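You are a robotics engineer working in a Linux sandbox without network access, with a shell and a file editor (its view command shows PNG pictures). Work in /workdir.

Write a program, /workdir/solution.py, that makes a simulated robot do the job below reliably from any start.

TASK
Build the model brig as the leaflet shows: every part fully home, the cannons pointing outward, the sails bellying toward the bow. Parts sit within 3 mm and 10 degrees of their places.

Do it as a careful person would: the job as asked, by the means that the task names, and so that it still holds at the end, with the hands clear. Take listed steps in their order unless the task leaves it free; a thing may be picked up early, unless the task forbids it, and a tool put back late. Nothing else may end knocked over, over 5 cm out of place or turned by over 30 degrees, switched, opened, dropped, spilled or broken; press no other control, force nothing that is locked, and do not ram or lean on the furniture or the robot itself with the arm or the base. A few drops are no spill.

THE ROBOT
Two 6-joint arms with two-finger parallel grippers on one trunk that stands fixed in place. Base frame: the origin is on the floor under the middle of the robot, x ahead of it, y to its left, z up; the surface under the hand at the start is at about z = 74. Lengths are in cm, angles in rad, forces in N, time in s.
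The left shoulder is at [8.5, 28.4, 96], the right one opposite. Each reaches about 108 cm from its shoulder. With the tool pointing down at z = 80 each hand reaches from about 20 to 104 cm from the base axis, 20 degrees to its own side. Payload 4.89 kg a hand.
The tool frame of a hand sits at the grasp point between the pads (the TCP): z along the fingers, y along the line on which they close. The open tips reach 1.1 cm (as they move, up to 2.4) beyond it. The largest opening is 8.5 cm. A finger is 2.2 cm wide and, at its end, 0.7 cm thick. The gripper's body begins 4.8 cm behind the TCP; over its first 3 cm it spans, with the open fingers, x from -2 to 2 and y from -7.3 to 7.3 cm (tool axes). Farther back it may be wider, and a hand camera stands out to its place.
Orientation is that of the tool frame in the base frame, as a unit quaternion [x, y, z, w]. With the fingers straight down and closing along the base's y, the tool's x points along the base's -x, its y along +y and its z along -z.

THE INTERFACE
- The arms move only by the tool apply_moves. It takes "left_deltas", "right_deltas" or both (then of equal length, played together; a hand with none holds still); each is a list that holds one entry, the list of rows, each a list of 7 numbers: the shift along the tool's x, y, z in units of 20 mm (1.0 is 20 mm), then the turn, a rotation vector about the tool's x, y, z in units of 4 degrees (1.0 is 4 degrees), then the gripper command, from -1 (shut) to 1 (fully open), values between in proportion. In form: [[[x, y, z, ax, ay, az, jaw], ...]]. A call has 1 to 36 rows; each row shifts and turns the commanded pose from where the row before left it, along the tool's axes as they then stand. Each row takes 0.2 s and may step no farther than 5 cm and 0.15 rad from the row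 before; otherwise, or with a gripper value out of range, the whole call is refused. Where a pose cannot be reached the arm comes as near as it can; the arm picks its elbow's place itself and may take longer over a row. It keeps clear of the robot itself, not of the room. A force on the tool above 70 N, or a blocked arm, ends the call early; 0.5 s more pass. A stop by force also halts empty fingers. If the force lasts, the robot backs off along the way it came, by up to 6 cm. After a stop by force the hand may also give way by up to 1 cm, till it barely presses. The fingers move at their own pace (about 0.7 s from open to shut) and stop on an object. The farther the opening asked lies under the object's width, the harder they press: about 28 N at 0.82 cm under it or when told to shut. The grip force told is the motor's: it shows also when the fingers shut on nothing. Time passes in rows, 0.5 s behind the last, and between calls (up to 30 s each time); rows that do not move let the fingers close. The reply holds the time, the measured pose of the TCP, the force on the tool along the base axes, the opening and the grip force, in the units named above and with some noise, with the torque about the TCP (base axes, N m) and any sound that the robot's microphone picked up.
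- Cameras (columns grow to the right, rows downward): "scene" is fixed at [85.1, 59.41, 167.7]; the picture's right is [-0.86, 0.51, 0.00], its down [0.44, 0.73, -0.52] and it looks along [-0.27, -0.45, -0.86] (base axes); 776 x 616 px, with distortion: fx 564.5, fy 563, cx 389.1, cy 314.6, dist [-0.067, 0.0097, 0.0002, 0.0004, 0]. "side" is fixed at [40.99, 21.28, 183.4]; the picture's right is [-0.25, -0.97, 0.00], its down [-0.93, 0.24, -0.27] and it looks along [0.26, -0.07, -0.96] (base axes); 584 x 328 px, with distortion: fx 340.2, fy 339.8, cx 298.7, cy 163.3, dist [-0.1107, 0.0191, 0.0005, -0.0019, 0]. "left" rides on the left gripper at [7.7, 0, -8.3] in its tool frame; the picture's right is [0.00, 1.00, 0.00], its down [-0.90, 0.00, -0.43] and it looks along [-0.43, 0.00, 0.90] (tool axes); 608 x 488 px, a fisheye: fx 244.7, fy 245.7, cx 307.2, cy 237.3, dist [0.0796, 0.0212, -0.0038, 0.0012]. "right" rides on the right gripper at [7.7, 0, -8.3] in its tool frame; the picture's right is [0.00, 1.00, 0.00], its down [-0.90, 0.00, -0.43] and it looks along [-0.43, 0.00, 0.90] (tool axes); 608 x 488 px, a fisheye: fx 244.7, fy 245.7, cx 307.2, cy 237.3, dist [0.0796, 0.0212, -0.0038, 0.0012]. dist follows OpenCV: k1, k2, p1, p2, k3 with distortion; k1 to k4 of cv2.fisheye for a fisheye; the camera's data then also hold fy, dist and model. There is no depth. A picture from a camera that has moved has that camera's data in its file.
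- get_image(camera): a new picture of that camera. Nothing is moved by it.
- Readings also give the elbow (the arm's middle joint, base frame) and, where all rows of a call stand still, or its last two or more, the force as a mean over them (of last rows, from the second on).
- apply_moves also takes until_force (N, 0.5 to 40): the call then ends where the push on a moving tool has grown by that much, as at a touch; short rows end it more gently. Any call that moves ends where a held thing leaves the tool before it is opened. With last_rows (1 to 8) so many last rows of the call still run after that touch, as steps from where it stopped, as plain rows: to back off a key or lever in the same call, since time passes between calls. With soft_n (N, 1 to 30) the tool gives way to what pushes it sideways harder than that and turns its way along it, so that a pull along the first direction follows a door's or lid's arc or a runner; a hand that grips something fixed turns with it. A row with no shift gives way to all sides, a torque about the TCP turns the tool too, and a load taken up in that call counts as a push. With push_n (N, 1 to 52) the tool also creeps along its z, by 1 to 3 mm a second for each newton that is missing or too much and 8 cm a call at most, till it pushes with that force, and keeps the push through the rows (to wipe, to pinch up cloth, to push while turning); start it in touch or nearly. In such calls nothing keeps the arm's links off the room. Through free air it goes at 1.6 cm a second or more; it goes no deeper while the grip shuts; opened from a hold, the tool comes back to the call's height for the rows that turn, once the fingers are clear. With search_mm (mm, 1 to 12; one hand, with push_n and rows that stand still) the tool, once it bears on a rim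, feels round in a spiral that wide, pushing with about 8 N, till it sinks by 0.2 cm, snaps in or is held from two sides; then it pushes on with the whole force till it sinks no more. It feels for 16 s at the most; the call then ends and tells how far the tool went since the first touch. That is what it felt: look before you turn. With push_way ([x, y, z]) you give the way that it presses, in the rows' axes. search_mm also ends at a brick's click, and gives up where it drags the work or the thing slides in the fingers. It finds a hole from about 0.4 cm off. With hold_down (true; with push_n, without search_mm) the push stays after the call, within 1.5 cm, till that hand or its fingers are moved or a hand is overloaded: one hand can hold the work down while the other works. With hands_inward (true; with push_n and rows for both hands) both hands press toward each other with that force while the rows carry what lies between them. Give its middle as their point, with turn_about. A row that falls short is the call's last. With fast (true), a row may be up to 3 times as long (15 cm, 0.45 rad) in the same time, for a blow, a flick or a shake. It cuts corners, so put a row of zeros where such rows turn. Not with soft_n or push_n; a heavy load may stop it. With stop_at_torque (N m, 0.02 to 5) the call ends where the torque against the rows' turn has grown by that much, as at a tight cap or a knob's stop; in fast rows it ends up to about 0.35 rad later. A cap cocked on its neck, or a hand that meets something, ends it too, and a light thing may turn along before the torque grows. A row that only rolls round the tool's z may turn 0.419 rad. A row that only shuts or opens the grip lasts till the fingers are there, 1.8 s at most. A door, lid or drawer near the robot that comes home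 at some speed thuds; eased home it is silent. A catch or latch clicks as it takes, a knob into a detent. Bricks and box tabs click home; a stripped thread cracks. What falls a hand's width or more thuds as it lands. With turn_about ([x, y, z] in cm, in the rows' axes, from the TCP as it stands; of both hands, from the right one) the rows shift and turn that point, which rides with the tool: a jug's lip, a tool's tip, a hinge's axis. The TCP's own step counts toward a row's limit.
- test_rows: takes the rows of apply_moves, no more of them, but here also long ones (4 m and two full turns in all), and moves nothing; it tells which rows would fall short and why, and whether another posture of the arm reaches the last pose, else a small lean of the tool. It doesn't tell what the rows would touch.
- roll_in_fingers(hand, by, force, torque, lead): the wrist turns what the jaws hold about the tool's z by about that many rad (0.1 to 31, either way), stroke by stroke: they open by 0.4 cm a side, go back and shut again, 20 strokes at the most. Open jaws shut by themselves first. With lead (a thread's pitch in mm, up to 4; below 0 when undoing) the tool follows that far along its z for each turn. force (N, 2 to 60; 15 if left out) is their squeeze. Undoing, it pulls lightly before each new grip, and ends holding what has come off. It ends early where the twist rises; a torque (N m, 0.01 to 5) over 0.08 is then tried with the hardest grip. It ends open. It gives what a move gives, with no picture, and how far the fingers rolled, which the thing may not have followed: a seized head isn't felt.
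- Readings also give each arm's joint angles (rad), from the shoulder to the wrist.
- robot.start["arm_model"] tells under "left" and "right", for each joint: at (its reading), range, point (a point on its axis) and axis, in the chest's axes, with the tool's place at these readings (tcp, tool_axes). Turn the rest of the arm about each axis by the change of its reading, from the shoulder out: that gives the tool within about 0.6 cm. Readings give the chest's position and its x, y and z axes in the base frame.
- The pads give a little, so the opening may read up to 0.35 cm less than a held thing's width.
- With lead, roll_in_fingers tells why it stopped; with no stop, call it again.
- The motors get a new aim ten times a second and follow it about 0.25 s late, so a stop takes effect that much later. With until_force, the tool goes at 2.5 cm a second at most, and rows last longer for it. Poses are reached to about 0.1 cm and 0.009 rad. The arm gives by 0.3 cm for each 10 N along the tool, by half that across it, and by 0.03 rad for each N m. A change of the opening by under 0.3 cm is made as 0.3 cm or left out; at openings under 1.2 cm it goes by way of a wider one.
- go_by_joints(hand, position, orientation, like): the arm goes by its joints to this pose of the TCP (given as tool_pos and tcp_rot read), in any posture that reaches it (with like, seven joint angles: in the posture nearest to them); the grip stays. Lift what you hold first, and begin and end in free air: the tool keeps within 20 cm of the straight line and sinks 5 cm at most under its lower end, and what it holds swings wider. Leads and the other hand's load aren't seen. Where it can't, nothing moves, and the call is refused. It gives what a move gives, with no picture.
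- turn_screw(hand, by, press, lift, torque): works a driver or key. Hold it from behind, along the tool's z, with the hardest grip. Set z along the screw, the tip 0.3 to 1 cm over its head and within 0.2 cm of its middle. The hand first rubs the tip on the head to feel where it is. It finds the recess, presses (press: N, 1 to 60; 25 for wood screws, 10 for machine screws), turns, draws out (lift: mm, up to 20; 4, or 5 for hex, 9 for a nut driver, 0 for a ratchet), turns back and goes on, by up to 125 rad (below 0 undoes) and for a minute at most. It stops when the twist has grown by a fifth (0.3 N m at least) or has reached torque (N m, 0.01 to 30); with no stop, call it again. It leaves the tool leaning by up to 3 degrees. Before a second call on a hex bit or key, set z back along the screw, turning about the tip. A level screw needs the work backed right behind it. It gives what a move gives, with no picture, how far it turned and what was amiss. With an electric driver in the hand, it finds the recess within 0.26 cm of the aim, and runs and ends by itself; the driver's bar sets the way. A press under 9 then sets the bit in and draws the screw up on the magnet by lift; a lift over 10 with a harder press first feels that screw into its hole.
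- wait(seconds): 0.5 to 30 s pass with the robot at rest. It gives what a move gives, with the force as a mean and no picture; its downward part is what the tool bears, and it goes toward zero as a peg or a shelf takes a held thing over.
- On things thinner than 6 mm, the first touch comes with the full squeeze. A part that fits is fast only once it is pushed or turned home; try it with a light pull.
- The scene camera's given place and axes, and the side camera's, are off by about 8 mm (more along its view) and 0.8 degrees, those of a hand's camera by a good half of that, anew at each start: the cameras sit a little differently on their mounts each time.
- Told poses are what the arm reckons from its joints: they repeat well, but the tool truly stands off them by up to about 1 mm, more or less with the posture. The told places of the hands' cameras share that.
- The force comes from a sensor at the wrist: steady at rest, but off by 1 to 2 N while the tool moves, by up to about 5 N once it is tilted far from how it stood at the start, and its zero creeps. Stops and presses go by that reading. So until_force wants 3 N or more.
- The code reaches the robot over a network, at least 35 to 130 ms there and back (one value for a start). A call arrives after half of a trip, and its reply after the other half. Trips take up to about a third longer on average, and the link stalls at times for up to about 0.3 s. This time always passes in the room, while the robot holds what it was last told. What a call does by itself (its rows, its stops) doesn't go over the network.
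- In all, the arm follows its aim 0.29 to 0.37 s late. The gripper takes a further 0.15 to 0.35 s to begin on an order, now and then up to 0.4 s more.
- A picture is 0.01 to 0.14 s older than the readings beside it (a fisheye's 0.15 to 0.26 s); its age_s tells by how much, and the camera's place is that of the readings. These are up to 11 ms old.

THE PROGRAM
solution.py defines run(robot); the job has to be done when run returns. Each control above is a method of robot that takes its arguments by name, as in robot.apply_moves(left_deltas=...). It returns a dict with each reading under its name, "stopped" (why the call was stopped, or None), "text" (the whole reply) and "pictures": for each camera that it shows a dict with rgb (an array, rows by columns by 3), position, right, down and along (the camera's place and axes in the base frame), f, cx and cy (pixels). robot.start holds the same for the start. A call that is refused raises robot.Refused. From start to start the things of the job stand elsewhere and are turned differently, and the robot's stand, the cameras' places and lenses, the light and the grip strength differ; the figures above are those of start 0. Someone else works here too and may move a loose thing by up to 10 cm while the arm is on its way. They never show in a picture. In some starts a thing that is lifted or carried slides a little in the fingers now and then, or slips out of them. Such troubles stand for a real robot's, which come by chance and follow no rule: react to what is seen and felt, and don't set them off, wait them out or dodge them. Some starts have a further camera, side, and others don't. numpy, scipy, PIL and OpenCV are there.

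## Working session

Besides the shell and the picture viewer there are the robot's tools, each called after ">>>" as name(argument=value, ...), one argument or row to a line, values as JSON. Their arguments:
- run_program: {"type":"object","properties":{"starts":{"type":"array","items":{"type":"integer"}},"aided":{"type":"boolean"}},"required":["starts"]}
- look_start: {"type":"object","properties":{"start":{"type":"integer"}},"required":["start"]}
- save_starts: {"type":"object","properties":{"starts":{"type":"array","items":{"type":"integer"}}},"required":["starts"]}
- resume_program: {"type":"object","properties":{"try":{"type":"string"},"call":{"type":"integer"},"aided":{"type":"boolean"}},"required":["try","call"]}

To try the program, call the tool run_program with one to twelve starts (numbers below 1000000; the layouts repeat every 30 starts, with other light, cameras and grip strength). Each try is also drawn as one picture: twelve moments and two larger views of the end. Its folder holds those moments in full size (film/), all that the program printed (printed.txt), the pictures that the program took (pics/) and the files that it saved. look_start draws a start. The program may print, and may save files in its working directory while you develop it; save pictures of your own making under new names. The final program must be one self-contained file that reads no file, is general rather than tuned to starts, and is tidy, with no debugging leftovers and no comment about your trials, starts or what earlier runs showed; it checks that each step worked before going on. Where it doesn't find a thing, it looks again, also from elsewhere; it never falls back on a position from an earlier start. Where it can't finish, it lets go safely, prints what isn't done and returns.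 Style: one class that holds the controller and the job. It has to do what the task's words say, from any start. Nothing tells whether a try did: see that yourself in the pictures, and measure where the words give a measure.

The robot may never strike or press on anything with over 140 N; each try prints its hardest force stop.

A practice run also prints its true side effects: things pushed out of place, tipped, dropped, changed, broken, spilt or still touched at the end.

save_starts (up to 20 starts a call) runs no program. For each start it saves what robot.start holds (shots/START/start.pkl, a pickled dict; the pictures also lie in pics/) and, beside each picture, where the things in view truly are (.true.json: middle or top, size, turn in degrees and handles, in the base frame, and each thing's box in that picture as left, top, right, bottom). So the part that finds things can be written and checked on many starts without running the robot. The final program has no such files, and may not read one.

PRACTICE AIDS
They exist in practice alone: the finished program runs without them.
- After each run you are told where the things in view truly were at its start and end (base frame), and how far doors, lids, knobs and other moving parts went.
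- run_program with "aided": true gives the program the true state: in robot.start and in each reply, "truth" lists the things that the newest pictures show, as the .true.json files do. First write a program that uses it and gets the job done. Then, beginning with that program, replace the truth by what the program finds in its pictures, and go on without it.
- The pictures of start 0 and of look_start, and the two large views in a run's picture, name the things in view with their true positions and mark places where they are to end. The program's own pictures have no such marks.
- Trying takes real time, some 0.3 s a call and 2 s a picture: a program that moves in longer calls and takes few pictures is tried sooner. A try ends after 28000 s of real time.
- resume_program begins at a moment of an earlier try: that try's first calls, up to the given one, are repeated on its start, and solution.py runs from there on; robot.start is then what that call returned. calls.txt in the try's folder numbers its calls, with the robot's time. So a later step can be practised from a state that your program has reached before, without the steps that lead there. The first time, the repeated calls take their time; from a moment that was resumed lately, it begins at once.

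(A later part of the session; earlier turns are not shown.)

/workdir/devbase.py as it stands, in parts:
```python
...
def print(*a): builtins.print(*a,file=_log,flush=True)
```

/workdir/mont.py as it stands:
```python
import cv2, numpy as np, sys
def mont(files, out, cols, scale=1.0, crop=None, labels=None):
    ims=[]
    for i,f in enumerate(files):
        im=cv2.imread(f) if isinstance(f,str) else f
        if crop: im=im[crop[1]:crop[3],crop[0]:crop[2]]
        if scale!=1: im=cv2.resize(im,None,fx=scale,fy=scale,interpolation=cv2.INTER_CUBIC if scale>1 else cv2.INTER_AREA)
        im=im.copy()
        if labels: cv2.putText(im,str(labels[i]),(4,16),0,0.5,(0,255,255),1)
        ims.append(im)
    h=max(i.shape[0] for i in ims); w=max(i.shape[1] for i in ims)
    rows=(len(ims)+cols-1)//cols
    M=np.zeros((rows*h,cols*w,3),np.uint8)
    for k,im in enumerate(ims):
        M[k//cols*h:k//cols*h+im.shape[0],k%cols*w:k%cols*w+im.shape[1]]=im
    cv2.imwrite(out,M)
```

View /workdir/v/m1.png

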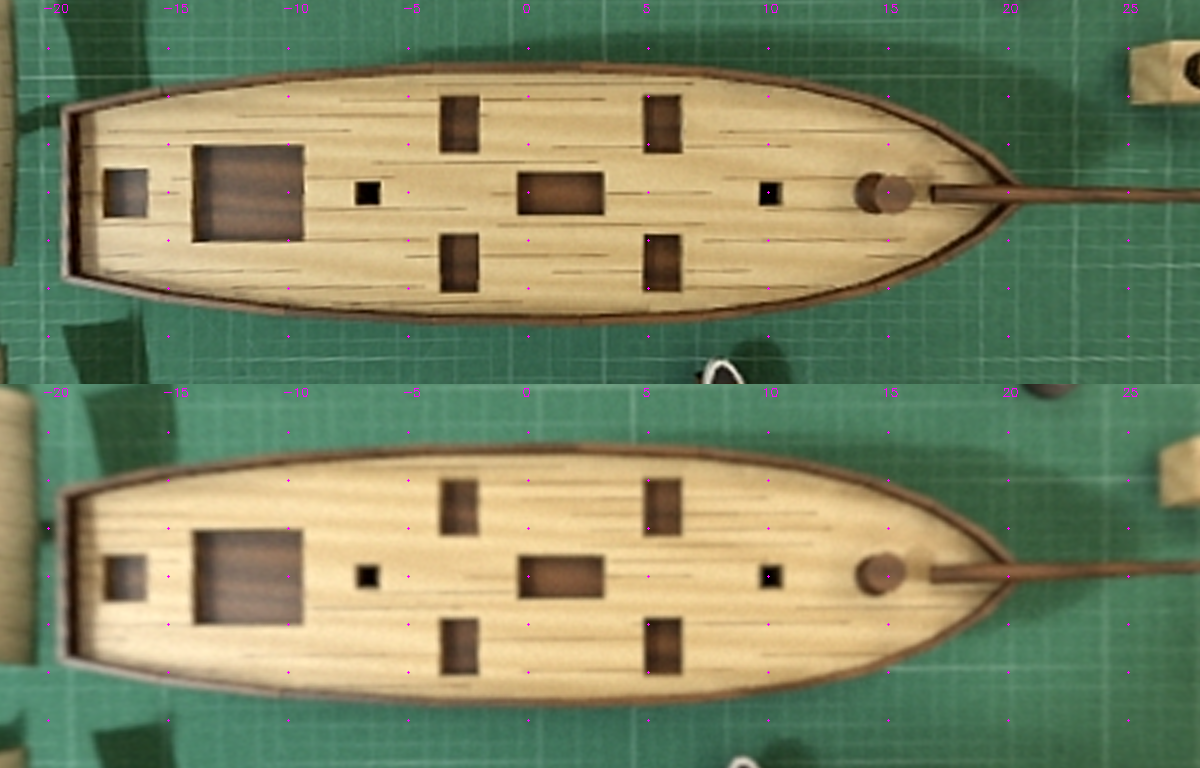

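View /workdir/v/m2.png

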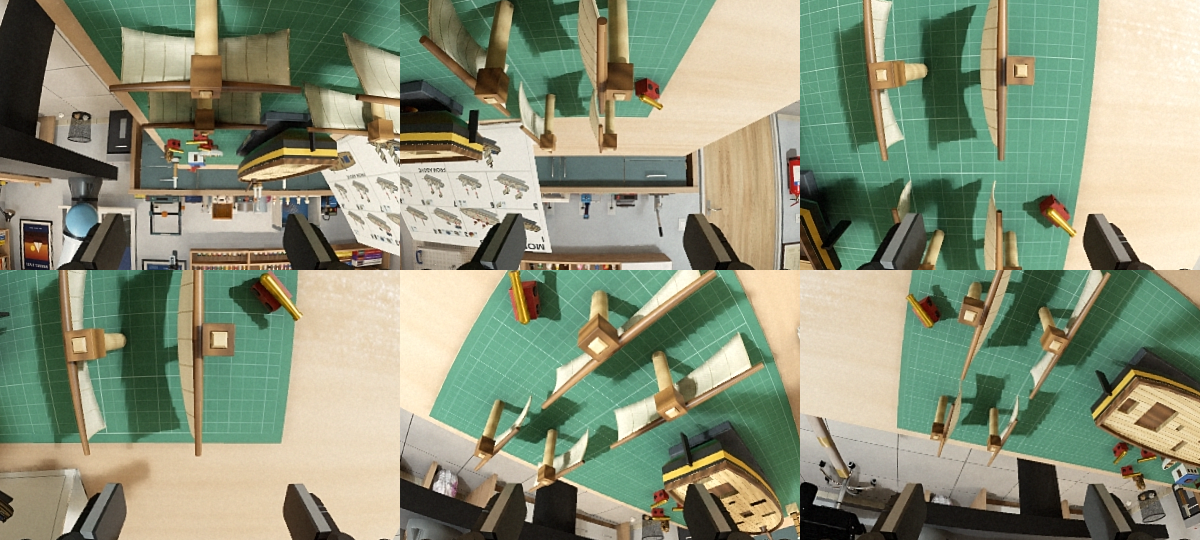

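```bash
cd /workdir && mkdir -p old && cp -r src old/src1 && sed -i 's#src/#old/src1/#g' dims.py && rm src/* && cat > src/a_geom.py <<'E'
"""Builds the model brig of the leaflet with a two-armed robot.

Every part has a shape model. The hand cameras find the parts by fitting these models to their
pictures, a planner picks the hand and the grip that suit both the part and its seat, and the
part is eased into the seat by touch. Lengths are in cm, poses are 4 x 4 matrices.
"""
import functools
import itertools
from types import SimpleNamespace as Record

import cv2
import numpy as np
from scipy.spatial import ConvexHull
from scipy.spatial.transform import Rotation

cv2.setNumThreads(1)
X, Y, Z = np.eye(3)
HANDS = ('left', 'right')


# ---------------------------------------------------------------------------------- poses

def norm(v):
    return np.sqrt((v * v).sum(-1))


def unit(v):
    return v / (norm(v)[..., None] + 1e-12)


def pose(at=(0, 0, 0), turn=(0, 0, 0)):
    """The pose with this place and this rotation vector."""
    out = np.eye(4)
    out[:3, :3] = cv2.Rodrigues(np.array(turn, float))[0]
    out[:3, 3] = at
    return out


def spin(axis, degrees):
    return pose(turn=np.radians(degrees) * axis)


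def swing(start, end):
    """The smallest rotation that takes one direction to another."""
    axis = np.cross(start, end)
    angle = np.arctan2(norm(axis), start @ end)
    return pose(turn=angle * unit(axis if norm(axis) > 1e-9 else np.cross(start, (0.6, 0.8, 0))))


def nudged(place, shift=(0, 0, 0), turn=(0, 0, 0), about=None):
    """A pose turned about a point (its own origin if none is given) and shifted, in outer axes."""
    about = place[:3, 3] if about is None else about
    return pose(about + shift, turn) @ pose(-about) @ place


def inverse(p):
    out = np.eye(4)
    out[:3, :3] = p[:3, :3].T
    out[:3, 3] = -p[:3, 3] @ p[:3, :3]
    return out


def carry(p, points):
    """Points of a frame, seen from the frame in which it has the pose p."""
    return points @ p[:3, :3].T + p[:3, 3]


def turn_of(p):
    return Rotation.from_matrix(p[:3, :3]).as_rotvec()


def angle_between(a, b):
    """The angle between two poses, in degrees."""
    return np.degrees(np.arccos(np.clip(((a[:3, :3] * b[:3, :3]).sum() - 1) / 2, -1, 1)))


E
cat > src/b_shape.py <<'E'
# --------------------------------------------------------------------------------- shapes

def box(sx, sy, z0, z1, x=0.0, y=0.0):
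    return np.array(list(itertools.product((x - sx / 2, x + sx / 2), (y - sy / 2, y + sy / 2), (z0, z1))))


def lathe(profile, start=(0, 0, 0), axis=Z, sides=16):
    """Rings (distance along the axis, radius) round an axis."""
    u = unit(np.cross(axis, Y if abs(axis[1]) < 0.9 else X))
    a = np.arange(sides)[:, None] * 2 * np.pi / sides
    ring = np.cos(a) * u + np.sin(a) * np.cross(axis, u)
    return np.concatenate([np.array(start) + t * axis + r * ring for t, r in profile])


def peg(side, z0, z1, taper):
    """A square peg whose end at z1 is chamfered."""
    tip = side - 1.2 * abs(taper)
    return np.vstack([box(side, side, z0, z1 - taper), box(tip, tip, z1, z1)])


def mirrored(points, axis):
    return np.vstack([points, np.array(points) * (1 - 2 * axis)])


def make_solid(pieces):
    """A rigid body made of convex pieces, each given by its corners."""
    hulls = [ConvexHull(piece) for piece in pieces]
    faces = [np.unique(hull.equations.round(4) + 0.0, axis=0, return_inverse=True) for hull in hulls]
    corners = np.vstack(pieces)
    middle = (corners.min(0) + corners.max(0)) / 2
    return Record(hulls=hulls, face_of=[f[1].ravel() for f in faces], corners=corners, middle=middle,
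                  planes=np.vstack([f[0] for f in faces]).astype(np.float32),
                  first=np.cumsum([0] + [len(f[0]) for f in faces[:-1]]), radius=norm(corners - middle).max())


def distance(solid, points):
    """How far points lie outside a solid (a little too short off its corners)."""
    above = solid.planes[:, :3] @ points.astype(np.float32).T + solid.planes[:, 3:]
    return np.min([piece.max(0) for piece in np.split(above, solid.first[1:])], axis=0)


def hides(solid, points, eye, grown=-0.015):
    """Which points the solid, grown by so much, hides from the eye."""
    out = np.zeros(len(points), bool)
    near = np.flatnonzero(norm(np.cross(unit(points - eye), solid.middle - eye)) < solid.radius + 0.3)
    if len(near):
        offset = solid.planes[:, 3] - np.float32(grown)
        a = points[near].astype(np.float32) @ solid.planes[:, :3].T + offset
        b = solid.planes[:, :3] @ eye.astype(np.float32) + offset
        t = a / (a - b + np.float32(1e-9))
        enters = np.maximum.reduceat(np.where(a > 0, np.where(b > 0, 2, t), 0), solid.first, axis=1)
        leaves = np.minimum.reduceat(np.where((a <= 0) & (b > 0), t, 1), solid.first, axis=1)
        out[near] = (enters < leaves).any(1)
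    return out


def edge_points(hull, face_of, planes, spacing):
    """Rows of point, way along the edge, its two faces and whether it is a sharp one."""
    rows = []
    for i, j in zip(*np.nonzero(face_of[:, None] < face_of[hull.neighbors])):
        f, g = face_of[i], face_of[hull.neighbors[i, j]]
        a, b = hull.points[np.delete(hull.simplices[i], j)]
        count = max(1, round(norm(b - a) / spacing))
        rest = [*unit(b - a), f, g, planes[f, :3] @ planes[g, :3] < 0.8]
        rows += [[*(a + (k + 0.5) / count * (b - a)), *rest] for k in range(count)]
    return np.array(rows)


def skin_points(hull, spacing):
    """Rows of point, normal and the area that it stands for."""
    a, b, c = hull.points[hull.simplices].transpose(1, 0, 2)
    area = norm(np.cross(b - a, c - a)) / 2
    k = np.arange(max(6, round(area.sum() / spacing ** 2)))
    i = np.searchsorted(np.cumsum(area), (k + 0.5) / len(k) * area.sum())
    u, v = np.sqrt((k * 0.7549 + 0.5) % 1)[:, None], ((k * 0.5698 + 0.5) % 1)[:, None]
    at = a[i] + u * (b[i] - a[i] + v * (c[i] - b[i]))
    return np.c_[at, hull.equations[i, :3], np.full(len(k), area.sum() / len(k))]


def make_shape(pieces, spacing):
    """A solid of painted pieces, with points spread over its edges and its skin."""
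    shape = make_solid([corners for corners, _ in pieces])
    edges, skin = [], []
    for hull, face_of, first, (_, paint) in zip(shape.hulls, shape.face_of, shape.first, pieces):
        rows = edge_points(hull, face_of + first, shape.planes, min(spacing, 0.5) / 2)
        edges.append(np.c_[rows, np.full(len(rows), paint != 'cloth')])
        rows = skin_points(hull, spacing)
        skin.append(np.c_[rows, np.full(len(rows), list(PAINTS).index(paint))])
    edges, skin = np.vstack(edges), np.vstack(skin)
    edges = edges[distance(shape, edges[:, :3]) > -0.02]
    skin = skin[distance(shape, skin[:, :3] + 0.01 * skin[:, 3:6]) > 0]
    cloud = np.vstack([edges[edges[:, 8] > 0, :3], skin[:, :3], shape.corners])
    shape.cloud = cloud[np.unique(np.round(cloud / spacing), axis=0, return_index=True)[1]]
    edges = edges[edges[:, 9] > 0]
    shape.edge_at, shape.edge_way = edges[:, :3], edges[:, 3:6]
    shape.edge_faces, shape.edge_sharp = edges[:, 6:8].astype(int), edges[:, 8] > 0
    shape.skin_at, shape.skin_way = skin[:, :3], skin[:, 3:6]
    shape.skin_area, shape.skin_paint = skin[:, 6], skin[:, 7].astype(int)
    shape.shown = None
    return shape


def outline(shape, eye):
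    """The edge points that show from the eye, and the ways along them."""
    front = (shape.planes[:, :3] @ eye + shape.planes[:, 3] > 0)[shape.edge_faces]
    i = np.flatnonzero((front[:, 0] != front[:, 1]) | (front[:, 0] & shape.edge_sharp))
    i = i[~hides(shape, shape.edge_at[i], eye)]
    return shape.edge_at[i], shape.edge_way[i]


ROUND = np.array([[np.sqrt(1 - z * z) * np.cos(2.4 * k), np.sqrt(1 - z * z) * np.sin(2.4 * k), z]
                  for k, z in enumerate(np.linspace(-0.993, 0.993, 140))])


def shown_areas(shape, ways):
    """How much of each skin point's area shows to eyes far out along these ways."""
    if shape.shown is None:
        shape.shown = np.maximum(ROUND @ shape.skin_way.T, 0) * shape.skin_area
        for way, areas in zip(ROUND, shape.shown):
            i = np.flatnonzero(areas)
            areas[i] *= ~hides(shape, shape.skin_at[i], shape.middle + 40 * way)
    return shape.shown[(ways @ ROUND.T).argmax(-1)]


E
cat > src/c_kit.py <<'E'
# -------------------------------------------------------------------------------- the kit

TABLE_TOP, MAT_TOP, DECK_TOP = 74.0, 74.8, 82.1

# The deck's pockets in the hull's frame (x to the bow): middle and size.
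POCKETS = {'helm': [(-16.80, 0, 1.86, 2.06)], 'deck house': [(-11.70, 0, 4.65, 4.06)],
           'boat': [(1.33, 0, 3.64, 1.85)], 'mast': [(10.09, 0, 0.98, 0.98), (-6.72, 0, 0.98, 0.98)],
           'cannon': [(x, y, 1.64, 2.44) for x in (5.58, -2.91) for y in (2.9, -2.9)]}
GUNWALE = np.array([(-18.9, 3.3), (-14.6, 4.25), (-9.7, 4.85), (-4.9, 5.2), (0, 5.28), (4.9, 5.2),
                    (9.7, 4.72), (14.6, 3.5), (17.5, 1.95), (19.8, 0.3)])


def hull_pieces():
    def ring(z, length=1.0, beam=1.0):
        return mirrored(np.c_[GUNWALE * (length, beam), np.full(len(GUNWALE), z)], Y)
    pieces = [(np.vstack([ring(0, 0.99, 0.97), ring(-0.1)]), 'tan'),
              (np.vstack([ring(-0.1), ring(-2.5, 0.97, 0.97), ring(-5.6, 0.8, 0.6)]), 'black'),
              (box(22, 8, -7.3, -5.6), 'black'), (lathe([(0, 0.85), (1.4, 0.8)], (14.4, 0, 0), sides=8), 'brown'),
              (lathe([(0, 0.36), (10.2, 0.25)], (16.3, 0, 0.8), unit(np.array([4, 0, 1])), 6), 'brown')]
    outer, inner = ring(0), ring(0, 0.975, 0.92)
    order = [*range(len(GUNWALE)), *range(2 * len(GUNWALE) - 1, len(GUNWALE) - 1, -1)]
    for pair in zip(order, np.roll(order, 1)):
        foot = np.vstack([outer[list(pair)], inner[list(pair)]])
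        pieces.append((np.vstack([foot, foot + 0.7 * Z]), 'brown'))
    return pieces + [(box(sx, sy, -0.05, 0.004, x, y), 'brown') for row in POCKETS.values() for x, y, sx, sy in row]


def cannon_pieces():
    barrel = lathe([(-1.35, 0.05), (-1.23, 0.3), (-0.94, 0.42), (2.6, 0.29)], (0, 0, 1.98), Y, 12)
    wheels = [(lathe([(-0.84, 0.4), (0.84, 0.4)], (0, y, 0.9), X, 10), 'black') for y in (-0.7, 0.7)]
    return [(box(1.6, 2.4, 0, 1.6), 'red'), (barrel, 'brass')] + wheels


def boat_pieces():
    def oval(profile, length, beam):
        return lathe(profile, sides=24) * (length, beam, 1)
    return [(box(3.6, 1.8, 0, 1.15), 'brown'), (oval([(1.15, 0.55), (1.6, 0.98), (2.37, 1)], 2.96, 1.11), 'white'),
            (oval([(2.27, 1), (2.38, 1)], 2.68, 0.9), 'brown')] + \
           [(box(0.5, 1.7, 2.3, 2.42, x), 'tan') for x in (-1.3, 0, 1.3)]


def house_pieces():
    roof = np.vstack([box(5.0, 4.2, 3.0, 3.24), box(4.72, 3.92, 3.4, 3.4)])
    return [(box(4.6, 4.0, 0, 3.0), 'white'), (roof, 'blue'), (box(1.78, 1.38, 3.4, 3.75), 'brown'),
            (box(4.64, 1.0, 0.78, 2.6), 'brown')] + \
           [(box(0.71, 4.04, 1.7, 2.48, x), 'black') for x in (-1.29, 0, 1.29)]


def helm_pieces():
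    return [(box(1.8, 2.0, 0, 1.0), 'brown'), (lathe([(-0.13, 1.22), (0.13, 1.22)], (0, 0, 2.6), X), 'wheel')] + \
           [(box(0.39, 1.05, 1.0, 3.07, x), 'brown') for x in (-0.705, 0.705)]


def mast_pieces():
    bands = [(lathe([(z - 0.09, 0.62), (z + 0.09, 0.62)], sides=12), 'black') for z in (3.9, 5.9, 7.7)]
    return [(peg(0.92, 2.2, 0, -0.2), 'tan'), (lathe([(2.2, 0.93), (2.5, 0.93)]), 'black'),
            (lathe([(2.5, 0.61), (8.8, 0.58)], sides=12), 'tan'), (box(1.65, 1.65, 8.8, 9.05), 'white'),
            (peg(0.8, 9.05, 12.2, 0.2), 'white')] + bands


def topmast_pieces():
    return [(lathe([(0, 1.7), (0.4, 1.7)], sides=24), 'black'), (box(1.6, 1.6, 0.4, 1.6), 'white'),
            (box(1.57, 1.57, 1.6, 2.0), 'black'), (lathe([(2.0, 0.46), (6.27, 0.45)], sides=12), 'tan'),
            (box(1.35, 1.35, 6.27, 6.5), 'white'), (peg(0.6, 6.5, 9.5, 0.3), 'white')]


def sail_pieces(collar, span, drop):
    ahead = collar / 2 + 0.25
    yard = lathe([(-span, 0.2), (0, 0.31), (span, 0.2)], (ahead, 0, 0.88), Y, 10)
    cloth = [(0, 0.9 * span, 0.65), (0.1, 0, 0.65), (0.3, 0.95 * span, -drop), (1.1, 0.5 * span, 0.4 - drop),
             (1.3, 0, 0.5 - drop), (1.5, 0, -0.45 * drop), (1.2, 0.5 * span, -0.45 * drop)]
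    return [(box(collar, collar, 0, 1.66), 'brown'), (yard, 'brown'), (mirrored(cloth, Y) + ahead * X, 'cloth')]


def pennant_pieces():
    flag = np.vstack([box(0, 0.12, 2.66, 3.86, 0.15), box(0, 0.12, 3.18, 3.22, 3.27)])
    return [(box(1.4, 1.4, 0, 1.78), 'brown'), (lathe([(1.78, 0.14), (4.0, 0.14)], sides=8), 'tan'), (flag, 'red')]


E
cat > src/d_arm.py <<'E'
# ------------------------------------------------------------------------------- the arms

CAMERA = np.array([7.7, 0, -8.3])
DOWN = np.diag([-1.0, 1, -1, 1])
FULL_OPENING = 8.5


def tip_of(opening):
    """How far the fingertips reach beyond the TCP."""
    return np.sqrt(5.75 ** 2 - (opening / 2 - 0.57) ** 2) - 3.3


def hand_solid(opening):
    """Fingers, gripper, camera and wrist in the tool's frame."""
    return _hand_solid(round(float(np.clip(opening, 0, FULL_OPENING)), 1))


@functools.lru_cache(maxsize=None)
def _hand_solid(opening):
    y, z = opening / 2, tip_of(opening)
    pad = [(1.1, y, z), (1.1, y + 0.75, z), (1.1, y, z - 3.75), (1.1, y + 0.75, z - 3.75)]
    back = [(0.8, y + 0.75, z - 0.6), (0.8, y + 1.3, z - 2.2), (0.8, y + 1.4, z - 4), (0.8, y + 0.6, z - 4)]
    links = [(1.95, y + 0.5, z - 4.2), (1.95, y + 1.6, z - 3.7), (1.95, y + 3.2, z - 4.6), (1.95, y + 3.2, z - 5.7),
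             (1.95, 0.6, -8), (1.95, 6.2 + y / 4, -7.5), (1.95, 5.5, -10.5)]
    fingers = [mirrored(piece, X) * (1, side, 1) for piece in (pad, back, links) for side in (1, -1)]
    body = np.vstack([box(4, 4, -4.8, -4.8), lathe([(-7.5, 3.9), (-14, 4.1)], sides=8)])
    camera = np.vstack([box(4.2, 4.4, -11.5, -9.0, 8.4), box(2, 4.4, -7.9, -7.9, 9.0), box(2, 4, -13.5, -11, 3.5)])
    solid = make_solid(fingers + [body, lathe([(-14, 4.4), (-30, 4.8)], sides=8), camera])
    solid.screen = make_solid(fingers + [body])
    return solid


def arm_posture(hand, tool):
    """The elbow, the wrist's two joints, the hand's roll and the reach to spare; None if out of reach."""
    side = 1 if hand == 'right' else -1
    base, along = np.array([6.0, -42.0 * side, 96.0]), tool[:3, 2]
    wrist = tool[:3, 3] - 24.2 * along
    x, y, _ = wrist - base
    if np.hypot(x, y) < 25:
        return None
    azimuth = np.arctan2(y, x) - side * np.arcsin(13.4 / np.hypot(x, y))
    outward, left = np.array([np.cos(azimuth), np.sin(azimuth), 0]), np.array([-np.sin(azimuth), np.cos(azimuth), 0])
    link = np.cross(along, left)
    if norm(link) < 0.4:
        return None
    link = unit(link)
    bend = wrist - 10 * link - 13.4 * side * left
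    span = norm(bend - base)
    roll = np.arctan2(tool[:3, 1] @ link, -tool[:3, 0] @ link)
    if not 25 < span < 81.2 or abs(roll) > 2.98 or link @ outward < -0.3:
        return None
    rise = np.arctan2(bend[2] - base[2], (bend - base) @ outward)
    rise += np.arccos((span ** 2 + 42.5 ** 2 - 39.2 ** 2) / (2 * 42.5 * span))
    elbow = base + 42.5 * (np.cos(rise) * outward + np.sin(rise) * Z)
    return Record(joints=np.array([elbow, bend, wrist - 10 * link, wrist]), roll=roll, spare=81.7 - span)


E
cat > src/e_view.py <<'E'
# ------------------------------------------------------------------------------- pictures

def make_view(picture, mount, screens=()):
    """One picture of a hand's fisheye camera, with the solids known to stand before it."""
    told = pose(picture['position'])
    told[:3, :3] = Rotation.from_matrix(np.c_[picture['right'], picture['down'], picture['along']]).as_matrix()
    return Record(rgb=picture['rgb'], told=told, pose=told @ mount, screens=list(screens), lens=picture['dist'],
                  focal=np.array([picture['f'], picture['fy']]), centre=np.array([picture['cx'], picture['cy']]),
                  smooth=cv2.GaussianBlur(picture['rgb'], (0, 0), 0.6))


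def project(view, points):
    q = (points - view.pose[:3, 3]) @ view.pose[:3, :3]
    r = np.sqrt(q[..., 0] ** 2 + q[..., 1] ** 2) + 1e-9
    t = np.arctan2(r, q[..., 2])
    k, s = view.lens, np.minimum(t * t, 3)
    bent = t * (1 + s * (k[0] + s * (k[1] + s * (k[2] + s * k[3]))))
    return q[..., :2] * (bent / r)[..., None] * view.focal + view.centre


def in_frame(view, pixels):
    height, width = view.rgb.shape[:2]
    return ((norm(pixels - view.centre) < 1.2 * view.focal[0]) & (pixels > 4).all(-1)
            & (pixels[..., 0] < width - 5) & (pixels[..., 1] < height - 5))


def sees(view, points, others=()):
    """Which points lie in the picture, hidden neither by the hand nor by these other solids."""
    seen = in_frame(view, project(view, points))
    for solid, place in itertools.chain(view.screens, others):
        back, i = inverse(place), np.flatnonzero(seen)
        seen[i] = ~hides(solid, carry(back, points[i]), carry(back, view.pose[:3, 3]), 0.03)
    return seen


def sample(image, pixels):
    pixels = pixels.astype(np.float32)
    return cv2.remap(image, pixels[..., 0], pixels[..., 1], cv2.INTER_LINEAR, None, cv2.BORDER_REPLICATE)


E
cat > lib.py <<'E'
import glob,pickle,json,time,sys
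PAINTS=['red','brass','black','brown','tan','white','blue','cloth','wheel','mat','table']
exec(''.join(open(f).read() for f in sorted(glob.glob('/workdir/src/[a-y]_*.py'))))
from mont import mont
np.set_printoptions(precision=3,suppress=True,linewidth=160)
def load(run): return pickle.load(open(f'/workdir/runs/{run}/shots.pkl','rb'))
def tool_of(r,h):
    p=pose(r[h+'_tool_pos']); p[:3,:3]=Rotation.from_quat(r[h+'_tcp_rot']).as_matrix(); return p
def overlay(v,items,size=300,half=None,flip=False,centre=None):
    uvs=[project(v,carry(pl,outline(sh,carry(inverse(pl),v.pose[:3,3]))[0])) for sh,pl in items]
    uv=uvs[0] if len(uvs) and len(uvs[0]) else np.array([[300.,240]])
    c=(uv.min(0)+uv.max(0))/2 if centre is None else np.array(centre); h=half or (uv.max(0)-uv.min(0)).max()/2+8; s=size/2/h*(-1 if flip else 1)
    im=cv2.warpAffine(np.ascontiguousarray(v.rgb[...,::-1]),np.array([[s,0,size/2-s*c[0]],[0,s,size/2-s*c[1]]]),(size,size),flags=cv2.INTER_CUBIC)
    for u in uvs:
        for q in (u-c)*s+size/2: cv2.circle(im,tuple(np.round(q).astype(int)),0,(255,0,255),1)
    return im
E
cat > t1.py <<'E'
from lib import *
rects,H,C=pickle.load(open('deckfit.pkl','rb'))
def mk(s):
    c=C[int(s['cam']=='right')]; return make_view(s,pose(c[:3],c[3:]))
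S=load('007_start0'); S8=load('008_start0'); out=[]
t=time.time(); hull=make_shape(hull_pieces(),0.6); print(time.time()-t,len(hull.cloud),len(hull.planes))
Hp=pose(H[0][:3],(0,0,H[0][3]))
for s in (S[21],S8[0],S8[3]):
    v=mk(s); h=s['cam']; hs=hand_solid(s['last'][h+'_grip_width'])
    sh=make_shape([(x.points,'black') for x in hs.screen.hulls],0.4)
    v.rgb=(255*(v.rgb/255)**0.5).astype(np.uint8)
    out.append(overlay(v,[(sh,tool_of(s['last'],h)),(hull,Hp)],450,half=300 if s is S[21] else 190,centre=(304,300)))
    print(arm_posture(h,tool_of(s['last'],h)),s['last'][h+'_elbow'],s['last'][h+'_joint angles'])
n=make_shape([(a,'white') for a,_ in sail_pieces(1.44,5.3,3.5)],0.3); w=make_shape([(a,'white') for a,_ in sail_pieces(1.64,7.1,3.9)],0.3)
def P(x,y): return pose((x,y,74.8+5.22))@spin(Z,-90)@spin(Y,2)
for i in (13,14,16): out.append(overlay(mk(S[i]),[(n,P(57.04,47)),(w,P(73.04,47))],450))
mont(out,'v/m1.png',3)
E
python3 t1.py
```

```text
0.05155587196350098 3076 298
None [32.72, 48.31, 128.49] [-0.257, 0.702, 0.0, 1.038, 1.244, 1.51, -3.065]
namespace(joints=array([[ 26.625,  36.461, 132.745],
       [ 50.334,  30.093, 102.183],
       [ 46.858,  17.152, 102.183],
       [ 56.516,  14.558, 102.19 ]]), roll=np.float64(-0.4284930785382346), spare=np.float64(35.38055685363237)) [26.5, 35.79, 132.71] [0.262, 0.527, 0.0, 1.939, 2.464, 1.569, 0.428]
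namespace(joints=array([[ 32.034,  36.605, 129.157],
       [ 65.887,  29.59 , 110.68 ],
       [ 63.168,  16.469, 110.68 ],
       [ 72.96 ,  14.44 , 110.68 ]]), roll=np.float64(-0.2023263949902674), spare=np.float64(18.80363194571821)) [31.91, 35.91, 129.2] [0.204, 0.675, 0.0, 1.388, 2.061, 1.571, 0.202]
```

View /workdir/v/m1.png

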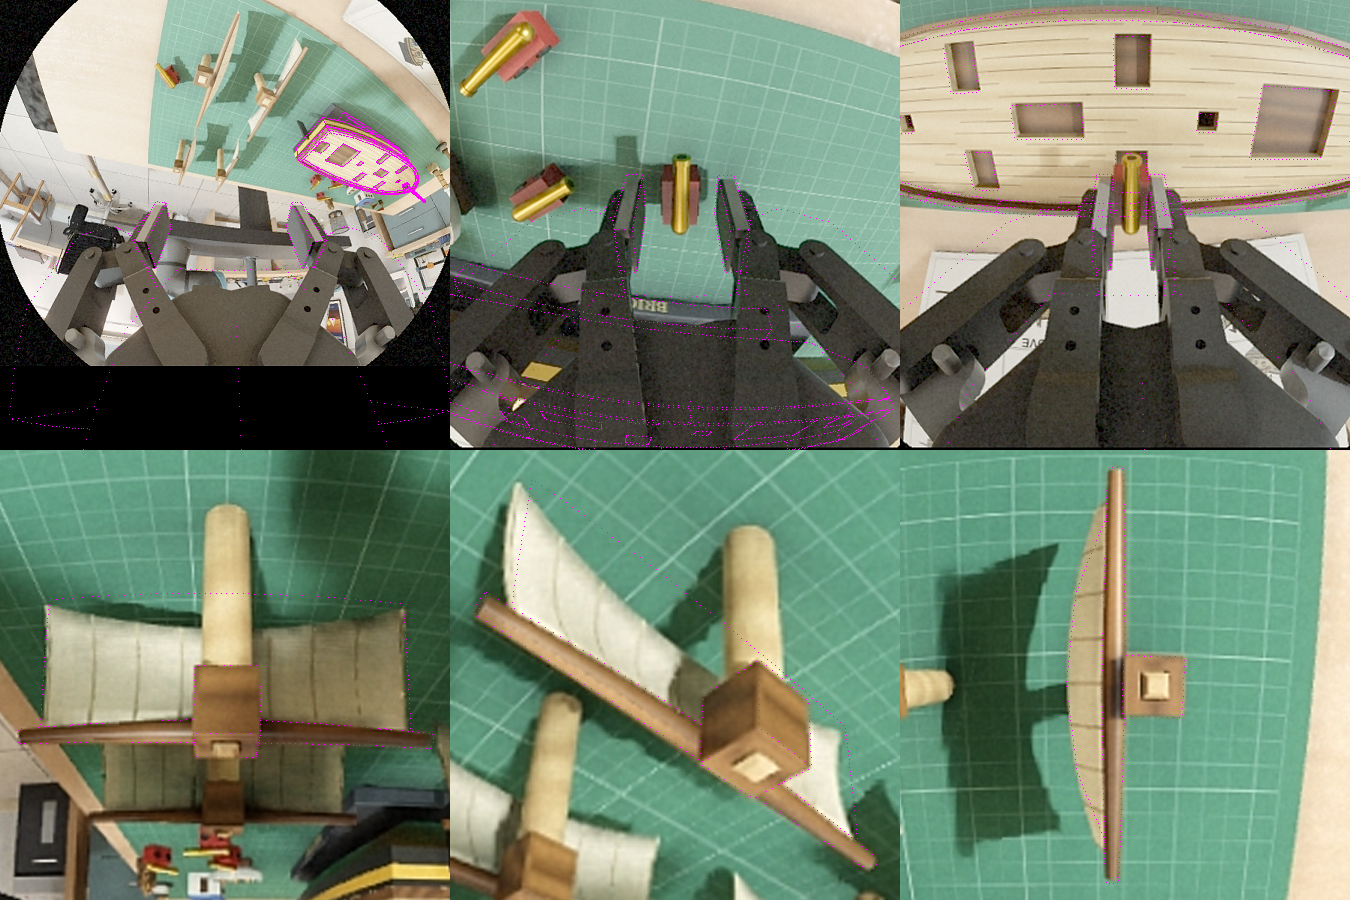

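```bash
cd /workdir && python3 - <<'E'
import re
s=open('src/c_kit.py').read()
a=s.index("    cloth = [(0, 0.9"); b=s.index("def pennant_pieces")
s=s[:a]+'''    seams = [np.array([(0.1 * belly, y, 0.65), (0.6 + 0.85 * belly, y, -0.45 * drop),
                       (0.55 + 0.8 * belly, y, 0.8 * belly - drop)]) + ahead * X
             for y, belly in zip(np.linspace(-0.93, 0.93, 5) * span, (0, 0.75, 1, 0.75, 0))]
    cloths = [(np.vstack(seams[i:i + 2]), 'cloth') for i in range(4)]
    return [(box(collar, collar, 0, 1.66), 'brown'), (yard, 'brown')] + cloths


'''+s[b:]
open('src/c_kit.py','w').write(s)
E
cat > src/f_edges.py <<'E'
# ------------------------------------------------------------------------ fitting by edges

def measure_edges(view, points, ways, reach, rising=False):
    """Looks up to `reach` pixels across each edge point for the edge in the picture.

    Gives how the point's picture moves across the edge as the point moves, how many pixels
    off the edge was found, and how clear it is. `rising` edges go from dark to light.
    """
    at = project(view, points)
    along = unit(project(view, points + 0.01 * ways) - at)
    across = along[:, ::-1] * (-1, 1)
    offsets = np.arange(-reach - 1, reach + 1.1, 0.5)
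    line = at[:, None] + offsets[:, None] * across[:, None]
    colours = sum(sample(view.smooth, line + k * along[:, None]) / 3 for k in (-1.2, 0, 1.2))
    change = colours[:, 2:] - colours[:, :-2]
    slope = np.maximum(change.sum(-1), 0) / 1.7 if rising else norm(change)
    before, peak, after, offsets = slope[:, :-2], slope[:, 1:-1], slope[:, 2:], offsets[2:-2]
    merit = (peak >= before) * (peak > after) * peak / (peak + (80 if rising else 25))
    pick = np.arange(len(at)), (merit * np.exp(-(offsets / reach) ** 2 / (3 if rising else 1))).argmax(1)
    before, peak, after = before[pick], peak[pick], after[pick]
    miss = offsets[pick[1]] + np.clip(0.25 * (before - after) / (before - 2 * peak + after - 1e-6), -0.3, 0.3)
    faint = 14 * np.sqrt(colours.mean((1, 2)) / 100 + 0.3)
    gain = np.stack([((project(view, points + 0.01 * axis) - at) * across).sum(1) * 100 for axis in (X, Y, Z)], 1)
    return gain, miss, (merit[pick] > 0) * peak ** 2 / (peak ** 2 + faint ** 2)


def solve_robustly(slopes, misses, weights, stiffness, offset, scale):
    """The step that best removes the misses, heedless of strays, while a spring holds offset + step."""
    step = np.zeros(slopes.shape[1])
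    for _ in range(6):
        w = weights / (1 + ((misses - slopes @ step) / scale) ** 2)
        step = np.linalg.solve(slopes.T @ (slopes * w[:, None]) + stiffness,
                               slopes.T @ (w * misses) - stiffness @ offset)
    return step


def springs(shifts, degrees, axes=np.eye(4)):
    """The stiffness of a pose that is known to about so many cm and degrees along these axes."""
    both = np.kron(np.eye(2), axes[:3, :3])
    return both @ np.diag(np.r_[shifts, np.radians(degrees)] ** -2.0) @ both.T


def fit_edges(shape, place, views, stiffness, others=(), about=None, reaches=(4, 3, 2, 1.5, 1.5)):
    """Moves a shape till its edges lie on those in the pictures. Gives its pose and the share that do."""
    about = carry(place, shape.middle) if about is None else about
    moved, share = np.zeros(6), 0.0
    for reach in reaches:
        now, rows = nudged(place, moved[:3], moved[3:], about), []
        for view in views:
            at, way = outline(shape, carry(inverse(now), view.pose[:3, 3]))
            at, way = carry(now, at), way @ now[:3, :3].T
            seen = sees(view, at, others)
            if seen.any():
                gain, miss, clear = measure_edges(view, at[seen], way[seen], reach)
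                rows.append(np.c_[gain, np.cross(at[seen] - about - moved[:3], gain), miss, clear])
        if not rows:
            return place, 0.0
        slopes, misses, clear = np.split(np.vstack(rows), [6, 7], axis=1)
        step = solve_robustly(slopes, misses[:, 0], clear[:, 0], stiffness, moved, 0.3 * reach)
        share = (clear[:, 0] * (abs(misses[:, 0] - slopes @ step) < 0.8)).sum() / (len(clear) + 10)
        moved += step
    return nudged(place, moved[:3], moved[3:], about), share


def pocket_rims():
    """Points on the rims of the deck's pockets, and the ways along them (the pocket on the left)."""
    at, ways = [], []
    for x, y, sx, sy in itertools.chain(*POCKETS.values()):
        corners = np.array([(-1, -1, 0), (1, -1, 0), (1, 1, 0), (-1, 1, 0)]) * (sx / 2, sy / 2, 0) + (x, y, 0)
        for a, b in zip(corners, np.roll(corners, -1, 0)):
            steps = np.linspace(0.2, norm(b - a) - 0.2, round(norm(b - a) / 0.2))
            at += [a + t * unit(b - a) for t in steps]
            ways += [unit(b - a)] * len(steps)
    return np.array(at), np.array(ways)


RIMS = pocket_rims()


def measure_rims(view, hull, reach, others=()):
    """measure_edges for the pockets' rims. A wide look takes only the rims that hide their walls."""
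    at, ways, eye = carry(hull, RIMS[0]), RIMS[1] @ hull[:3, :3].T, view.pose[:3, 3]
    use = sees(view, at, others) & (norm(at - eye) < (40 if reach > 2 else 27))
    if reach > 3:
        use &= (np.cross(ways, Z) * (eye - at)).sum(1) > -1
    if not use.any():
        return np.zeros((0, 3)), np.zeros((0, 3)), np.zeros(0), np.zeros(0)
    return at[use], *measure_edges(view, at[use], ways[use], reach, rising=True)


def calibrate(views, hull):
    """Fits the hull's pose and how one hand's camera truly sits. Gives both and the share of rims met."""
    stiffness = np.diag(np.r_[0.5, 0.5, 0.5, 0.01, 0.01, 0.01, 3, 3, 0.02, 0.1, [0.015] * 3 * len(views)] ** -2.0)
    found = np.zeros(len(stiffness))
    for reach in (12, 12, 8, 8, 5, 3, 2, 2, 1.5, 1.5):
        rows = []
        for i, view in enumerate(views):
            view.pose = view.told @ pose(found[:3], found[3:6])
            place = nudged(hull, found[6:9] + found[10 + 3 * i:13 + 3 * i], found[9] * Z)
            at, gain, miss, clear = measure_rims(view, place, reach)
            own, axes = np.zeros((len(at), 3 * len(views))), view.pose[:3, :3]
            own[:, 3 * i:3 * i + 3] = gain
            rows.append(np.c_[-gain @ axes, np.cross(gain, at - view.pose[:3, 3]) @ axes, gain,
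                              np.cross(at - place[:3, 3], gain)[:, 2], own, miss, clear])
        rows = np.vstack(rows)
        step = solve_robustly(rows[:, :-2], rows[:, -2], rows[:, -1], stiffness, found, 0.3 * reach)
        found += step
    met = (abs(rows[:, -2] - rows[:, :-2] @ step) < 0.8) & (rows[:, -1] > 0.3)
    return nudged(hull, found[6:9], found[9] * Z), pose(found[:3], found[3:6]), met.sum() / (len(met) + 100)


def floor_grid(corner, size, cell, height):
    """Points of a level grid; rows run with y and columns with x."""
    x, y = np.meshgrid(*[corner[i] + np.arange(round(size[i] / cell)) * cell for i in (0, 1)])
    return np.dstack([x, y, np.full(x.shape, height)])


def rectified(view, grid, image):
    """An image of this view drawn on a grid, and where the view sees the grid."""
    coarse = grid[::3, ::3]
    seen = sees(view, coarse.reshape(-1, 3)).reshape(coarse.shape[:2])
    seen = seen.repeat(3, 0).repeat(3, 1)[:grid.shape[0], :grid.shape[1]]
    return sample(image, project(view, grid)).astype(np.float32), seen


def find_hull(views, near=None):
    """The hull's pose, by the pattern of its light deck with the dark pockets, and how well that matches."""
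    cell, half = 0.4, 60
    corner, size = ((25, -65), (100, 140)) if near is None else (near[:2, 3] - 30, (60, 60))
    grid = floor_grid(corner, size, cell, DECK_TOP)
    total, count = np.zeros(grid.shape[:2], np.float32), np.zeros(grid.shape[:2], np.float32)
    for view in views:
        red, seen = rectified(view, grid, np.ascontiguousarray(view.smooth[..., 0]))
        weight = seen * (20 / norm(grid - view.pose[:3, 3])) ** 4
        total += weight * red / (red[seen].mean() if seen.any() else 1)
        count += weight
    light = ((total + 1e-6) / (count + 1e-6)).astype(np.float32)

    def match(yaw):
        def fill(image, corners, value):
            pixels = carry(spin(Z, yaw), corners)[:, :2] / cell + half
            cv2.fillConvexPoly(image, cv2.convexHull(np.int32(pixels * 16)), value, shift=4)
        pattern, area = np.zeros((2, 2 * half + 1, 2 * half + 1), np.float32)
        deck = mirrored(np.c_[GUNWALE, np.zeros(len(GUNWALE))], Y)
        fill(area, deck * (1.08, 1.3, 1), 1)
        fill(pattern, deck * (0.97, 0.9, 1), 1)
        for x, y, sx, sy in itertools.chain(*POCKETS.values()):
            fill(pattern, box(sx - cell, sy - cell, 0, 0, x, y), 0)
        pattern = (pattern - pattern[area > 0].mean()) * area
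        sums = [cv2.matchTemplate(a, b, cv2.TM_CCORR) for a, b in ((light, pattern), (light, area), (light ** 2, area))]
        scatter = np.maximum(sums[2] - sums[1] ** 2 / area.sum(), 0.01 * area.sum())
        _, best, _, (column, row) = cv2.minMaxLoc(np.float32(sums[0] / np.sqrt(scatter * (pattern ** 2).sum())))
        return best, yaw, tuple(grid[row + half, column + half])

    _, yaw, _ = max(map(match, range(0, 360, 6) if near is None else [np.degrees(turn_of(near)[2])]))
    best, yaw, at = max(map(match, yaw + np.arange(-4, 5)))
    return pose(at) @ spin(Z, yaw), best


E
cat > t2.py <<'E'
from lib import *
def screens(r): return [(hand_solid(r[h+'_grip_width']).screen,tool_of(r,h)) for h in HANDS]
t=time.time()
for k in range(40):
    s=pickle.load(open(f'shots/{k}/start.pkl','rb'))
    V=[make_view(s['pictures'][h],np.eye(4),screens(s)) for h in HANDS]
    hull,q=find_hull(V)
    tr=json.load(open(f'shots/{k}/pics/000_right.true.json'))['things']+json.load(open(f'shots/{k}/pics/000_left.true.json'))['things']
    m=max([x['centre'] for x in tr if x['name']=='thick mast'],key=lambda c:c[1])
    print(k,(hull[:2,3]-(m[0]-6,m[1]+33.6)).round(1),np.degrees(turn_of(hull)[2]).round(),round(q,2),(round(m[0]-6,1),round(m[1]+33.6,1)),end=' | ' if k%2==0 else '\n')
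print(time.time()-t)
rects,H,C=pickle.load(open('deckfit.pkl','rb'))
for k,run in enumerate(['006_start0','006_start10','006_start3']):
    S=load(run)
    for j,h in enumerate(HANDS):
        for idx in (range(10),[0,2,3,5,8],[1,4,6,7,9]):
            V=[make_view(s,np.eye(4),screens(s['last'])) for s in [S[10*j+i] for i in idx]]
            t=time.time(); h0,q0=find_hull(V,pose(H[k][:3]+1,(0,0,-1.6))); hull,m,q=calibrate(V,h0)
            print(run,h,(h0[:3,3]-H[k][:3]).round(1),round(q0,2),(hull[:3,3]-H[k][:3]).round(2),np.degrees(turn_of(hull)[2]).round(2),(m[:3,3]-C[2*k+j][:3]).round(2),np.degrees(turn_of(m)-C[2*k+j][3:]).round(2),round(q,2),round(time.time()-t,1))
print(H)
E
python3 t2.py
```

```text
0 [0.2 0.2] -89.0 0.73 (70.0, 11.6) | 1 [0.  0.2] -90.0 0.86 (65.0, 11.6)
2 [-0.2 -0.4] -91.0 0.76 (70.0, -3.4) | 3 [0.2 0.6] -89.0 0.69 (80.0, 11.6)
4 [-0.6 -0.4] -90.0 0.81 (70.0, 6.6) | 5 [-0.4  0. ] -91.0 0.85 (65.0, -3.4)
6 [0.4 0. ] -89.0 0.84 (75.0, -3.4) | 7 [0.2 0. ] -89.0 0.84 (70.0, 6.6)
8 [-0.2 -0.2] -90.0 0.8 (70.0, 11.6) | 9 [ 0.6 -0.6] -91.0 0.73 (80.0, 1.6)
10 [-0.6 -0.2] -90.0 0.86 (60.0, 11.6) | 11 [-0.4  0.2] -91.0 0.77 (65.0, 11.6)
12 [ 0.6 -0.4] -89.0 0.78 (70.0, 6.6) | 13 [-0.4 -0.4] -91.0 0.73 (75.0, 6.6)
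14 [0.2 0.2] -89.0 0.85 (70.0, 11.6) | 15 [0.4 0.2] -91.0 0.68 (75.0, 1.6)
16 [0.2 0.4] -90.0 0.77 (80.0, 6.6) | 17 [-0.2  0. ] -90.0 0.74 (70.0, 16.6)
18 [0.2 0.2] -89.0 0.72 (70.0, 1.6) | 19 [ 0.  -0.6] -90.0 0.87 (65.0, 11.6)
20 [0.8 0. ] -91.0 0.85 (65.0, 16.6) | 21 [0. 0.] -90.0 0.84 (65.0, 16.6)
22 [-0.2  0. ] -90.0 0.69 (80.0, 6.6) | 23 [0.4 0. ] -90.0 0.76 (65.0, -3.4)
24 [-0.4  0. ] -90.0 0.89 (65.0, 6.6) | 25 [ 0.2 -0.2] -91.0 0.87 (60.0, 1.6)
26 [0.2 0.2] -90.0 0.66 (70.0, 1.6) | 27 [0. 0.] -91.0 0.62 (75.0, 16.6)
28 [ 0.4 -0.4] -89.0 0.73 (75.0, -3.4) | 29 [-0.2  0. ] -89.0 0.88 (60.0, 6.6)
30 [-0.2 -0.2] -91.0 0.84 (70.0, 11.6) | 31 [0.8 0.2] -91.0 0.86 (65.0, 11.6)
32 [-0.2  0. ] -92.0 0.72 (70.0, -3.4) | 33 [-0.6  0.6] -89.0 0.48 (80.0, 11.6)
34 [0.2 0.4] -91.0 0.78 (70.0, 6.6) | 35 [-0.4  0. ] -91.0 0.74 (65.0, -3.4)
36 [0.  0.4] -87.0 0.69 (75.0, -3.4) | 37 [-0.2  0.4] -89.0 0.72 (70.0, 6.6)
38 [0.6 1. ] -90.0 0.77 (70.0, 11.6) | 39 [0.2 0.2] -90.0 0.73 (80.0, 1.6)
7.157794237136841
006_start0 left [-0.2 -0.2 -0. ] 0.84 [-0.04 -0.   -0.03] -90.06 [ 0.01 -0.04  0.02] [-0.07 -0.04  0.03] 0.97 0.2
006_start0 left [-0.2 -0.2 -0. ] 0.82 [-0.05 -0.   -0.03] -89.97 [-0.01 -0.02  0.02] [-0.    0.02 -0.03] 0.93 0.1
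006_start0 left [-0.2 -0.2 -0. ] 0.83 [-0.04 -0.   -0.03] -90.13 [ 0.02 -0.06  0.03] [-0.12 -0.07  0.09] 0.94 0.1
006_start0 right [ 0.2  0.2 -0. ] 0.87 [-0.01 -0.   -0.02] -89.9 [-0.02  0.01  0.03] [ 0.03  0.06 -0.01] 0.95 0.2
006_start0 right [ 0.2  0.2 -0. ] 0.85 [ 0.    0.   -0.03] -89.76 [-0.02  0.03  0.02] [ 0.07  0.03 -0.14] 0.92 0.1
006_start0 right [ 0.2  0.2 -0. ] 0.85 [-0.01 -0.01 -0.03] -89.95 [-0.04 -0.01  0.04] [0.01 0.11 0.05] 0.93 0.1
006_start10 left [-0.2 -0.2 -0.1] 0.86 [-0.05  0.03 -0.1 ] -89.92 [-0.01 -0.07  0.07] [-0.06  0.09 -0.07] 0.96 0.2
006_start10 left [-0.2 -0.2 -0.1] 0.85 [-0.04  0.02 -0.12] -89.89 [ 0.01 -0.07  0.09] [-0.06  0.02 -0.12] 0.92 0.1
006_start10 left [-0.2 -0.2 -0.1] 0.84 [-0.06  0.03 -0.11] -89.95 [-0.02 -0.09  0.08] [-0.07  0.11 -0.04] 0.93 0.1
006_start10 right [-0.2 -0.2 -0.1] 0.87 [-0.   -0.04 -0.07] -90.02 [0.02 0.   0.08] [ 0.09 -0.08 -0.02] 0.97 0.2
006_start10 right [-0.2 -0.2 -0.1] 0.85 [ 0.   -0.04 -0.11] -89.87 [0.   0.   0.12] [ 0.08 -0.02 -0.16] 0.93 0.1
006_start10 right [-0.2  0.2 -0.1] 0.87 [-0.01 -0.04 -0.1 ] -90.09 [0.01 0.   0.1 ] [ 0.15 -0.12  0.05] 0.94 0.1
006_start3 left [-0.2 -0.2 -0. ] 0.87 [-0.03 -0.01 -0.02] -89.98 [0.02 0.01 0.03] [ 0.07 -0.08 -0.04] 0.94 0.2
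006_start3 left [-0.2 -0.2 -0. ] 0.87 [-0.03 -0.01 -0.02] -89.91 [0.05 0.04 0.02] [ 0.13 -0.14 -0.13] 0.91 0.1
006_start3 left [ 0.2  0.2 -0. ] 0.87 [-0.03 -0.01 -0.03] -90.0 [0.01 0.   0.05] [ 0.08 -0.04 -0.01] 0.91 0.1
006_start3 right [-0.2  0.6 -0. ] 0.76 [-0.02  0.01 -0.02] -89.93 [-0.    0.01  0.03] [ 0.06  0.04 -0.05] 0.94 0.2
006_start3 right [-0.2  0.6 -0. ] 0.74 [-0.02  0.02 -0.03] -89.95 [0.   0.01 0.03] [ 0.09  0.02 -0.02] 0.91 0.1
006_start3 right [-0.2  0.6 -0. ] 0.76 [-0.02  0.01 -0.02] -90.02 [-0.    0.01  0.03] [0.04 0.02 0.03] 0.91 0.1
[[70.04  11.568 82.129 -1.571]
 [60.057 11.562 82.23  -1.571]
 [79.999 11.602 82.129 -1.571]]
```

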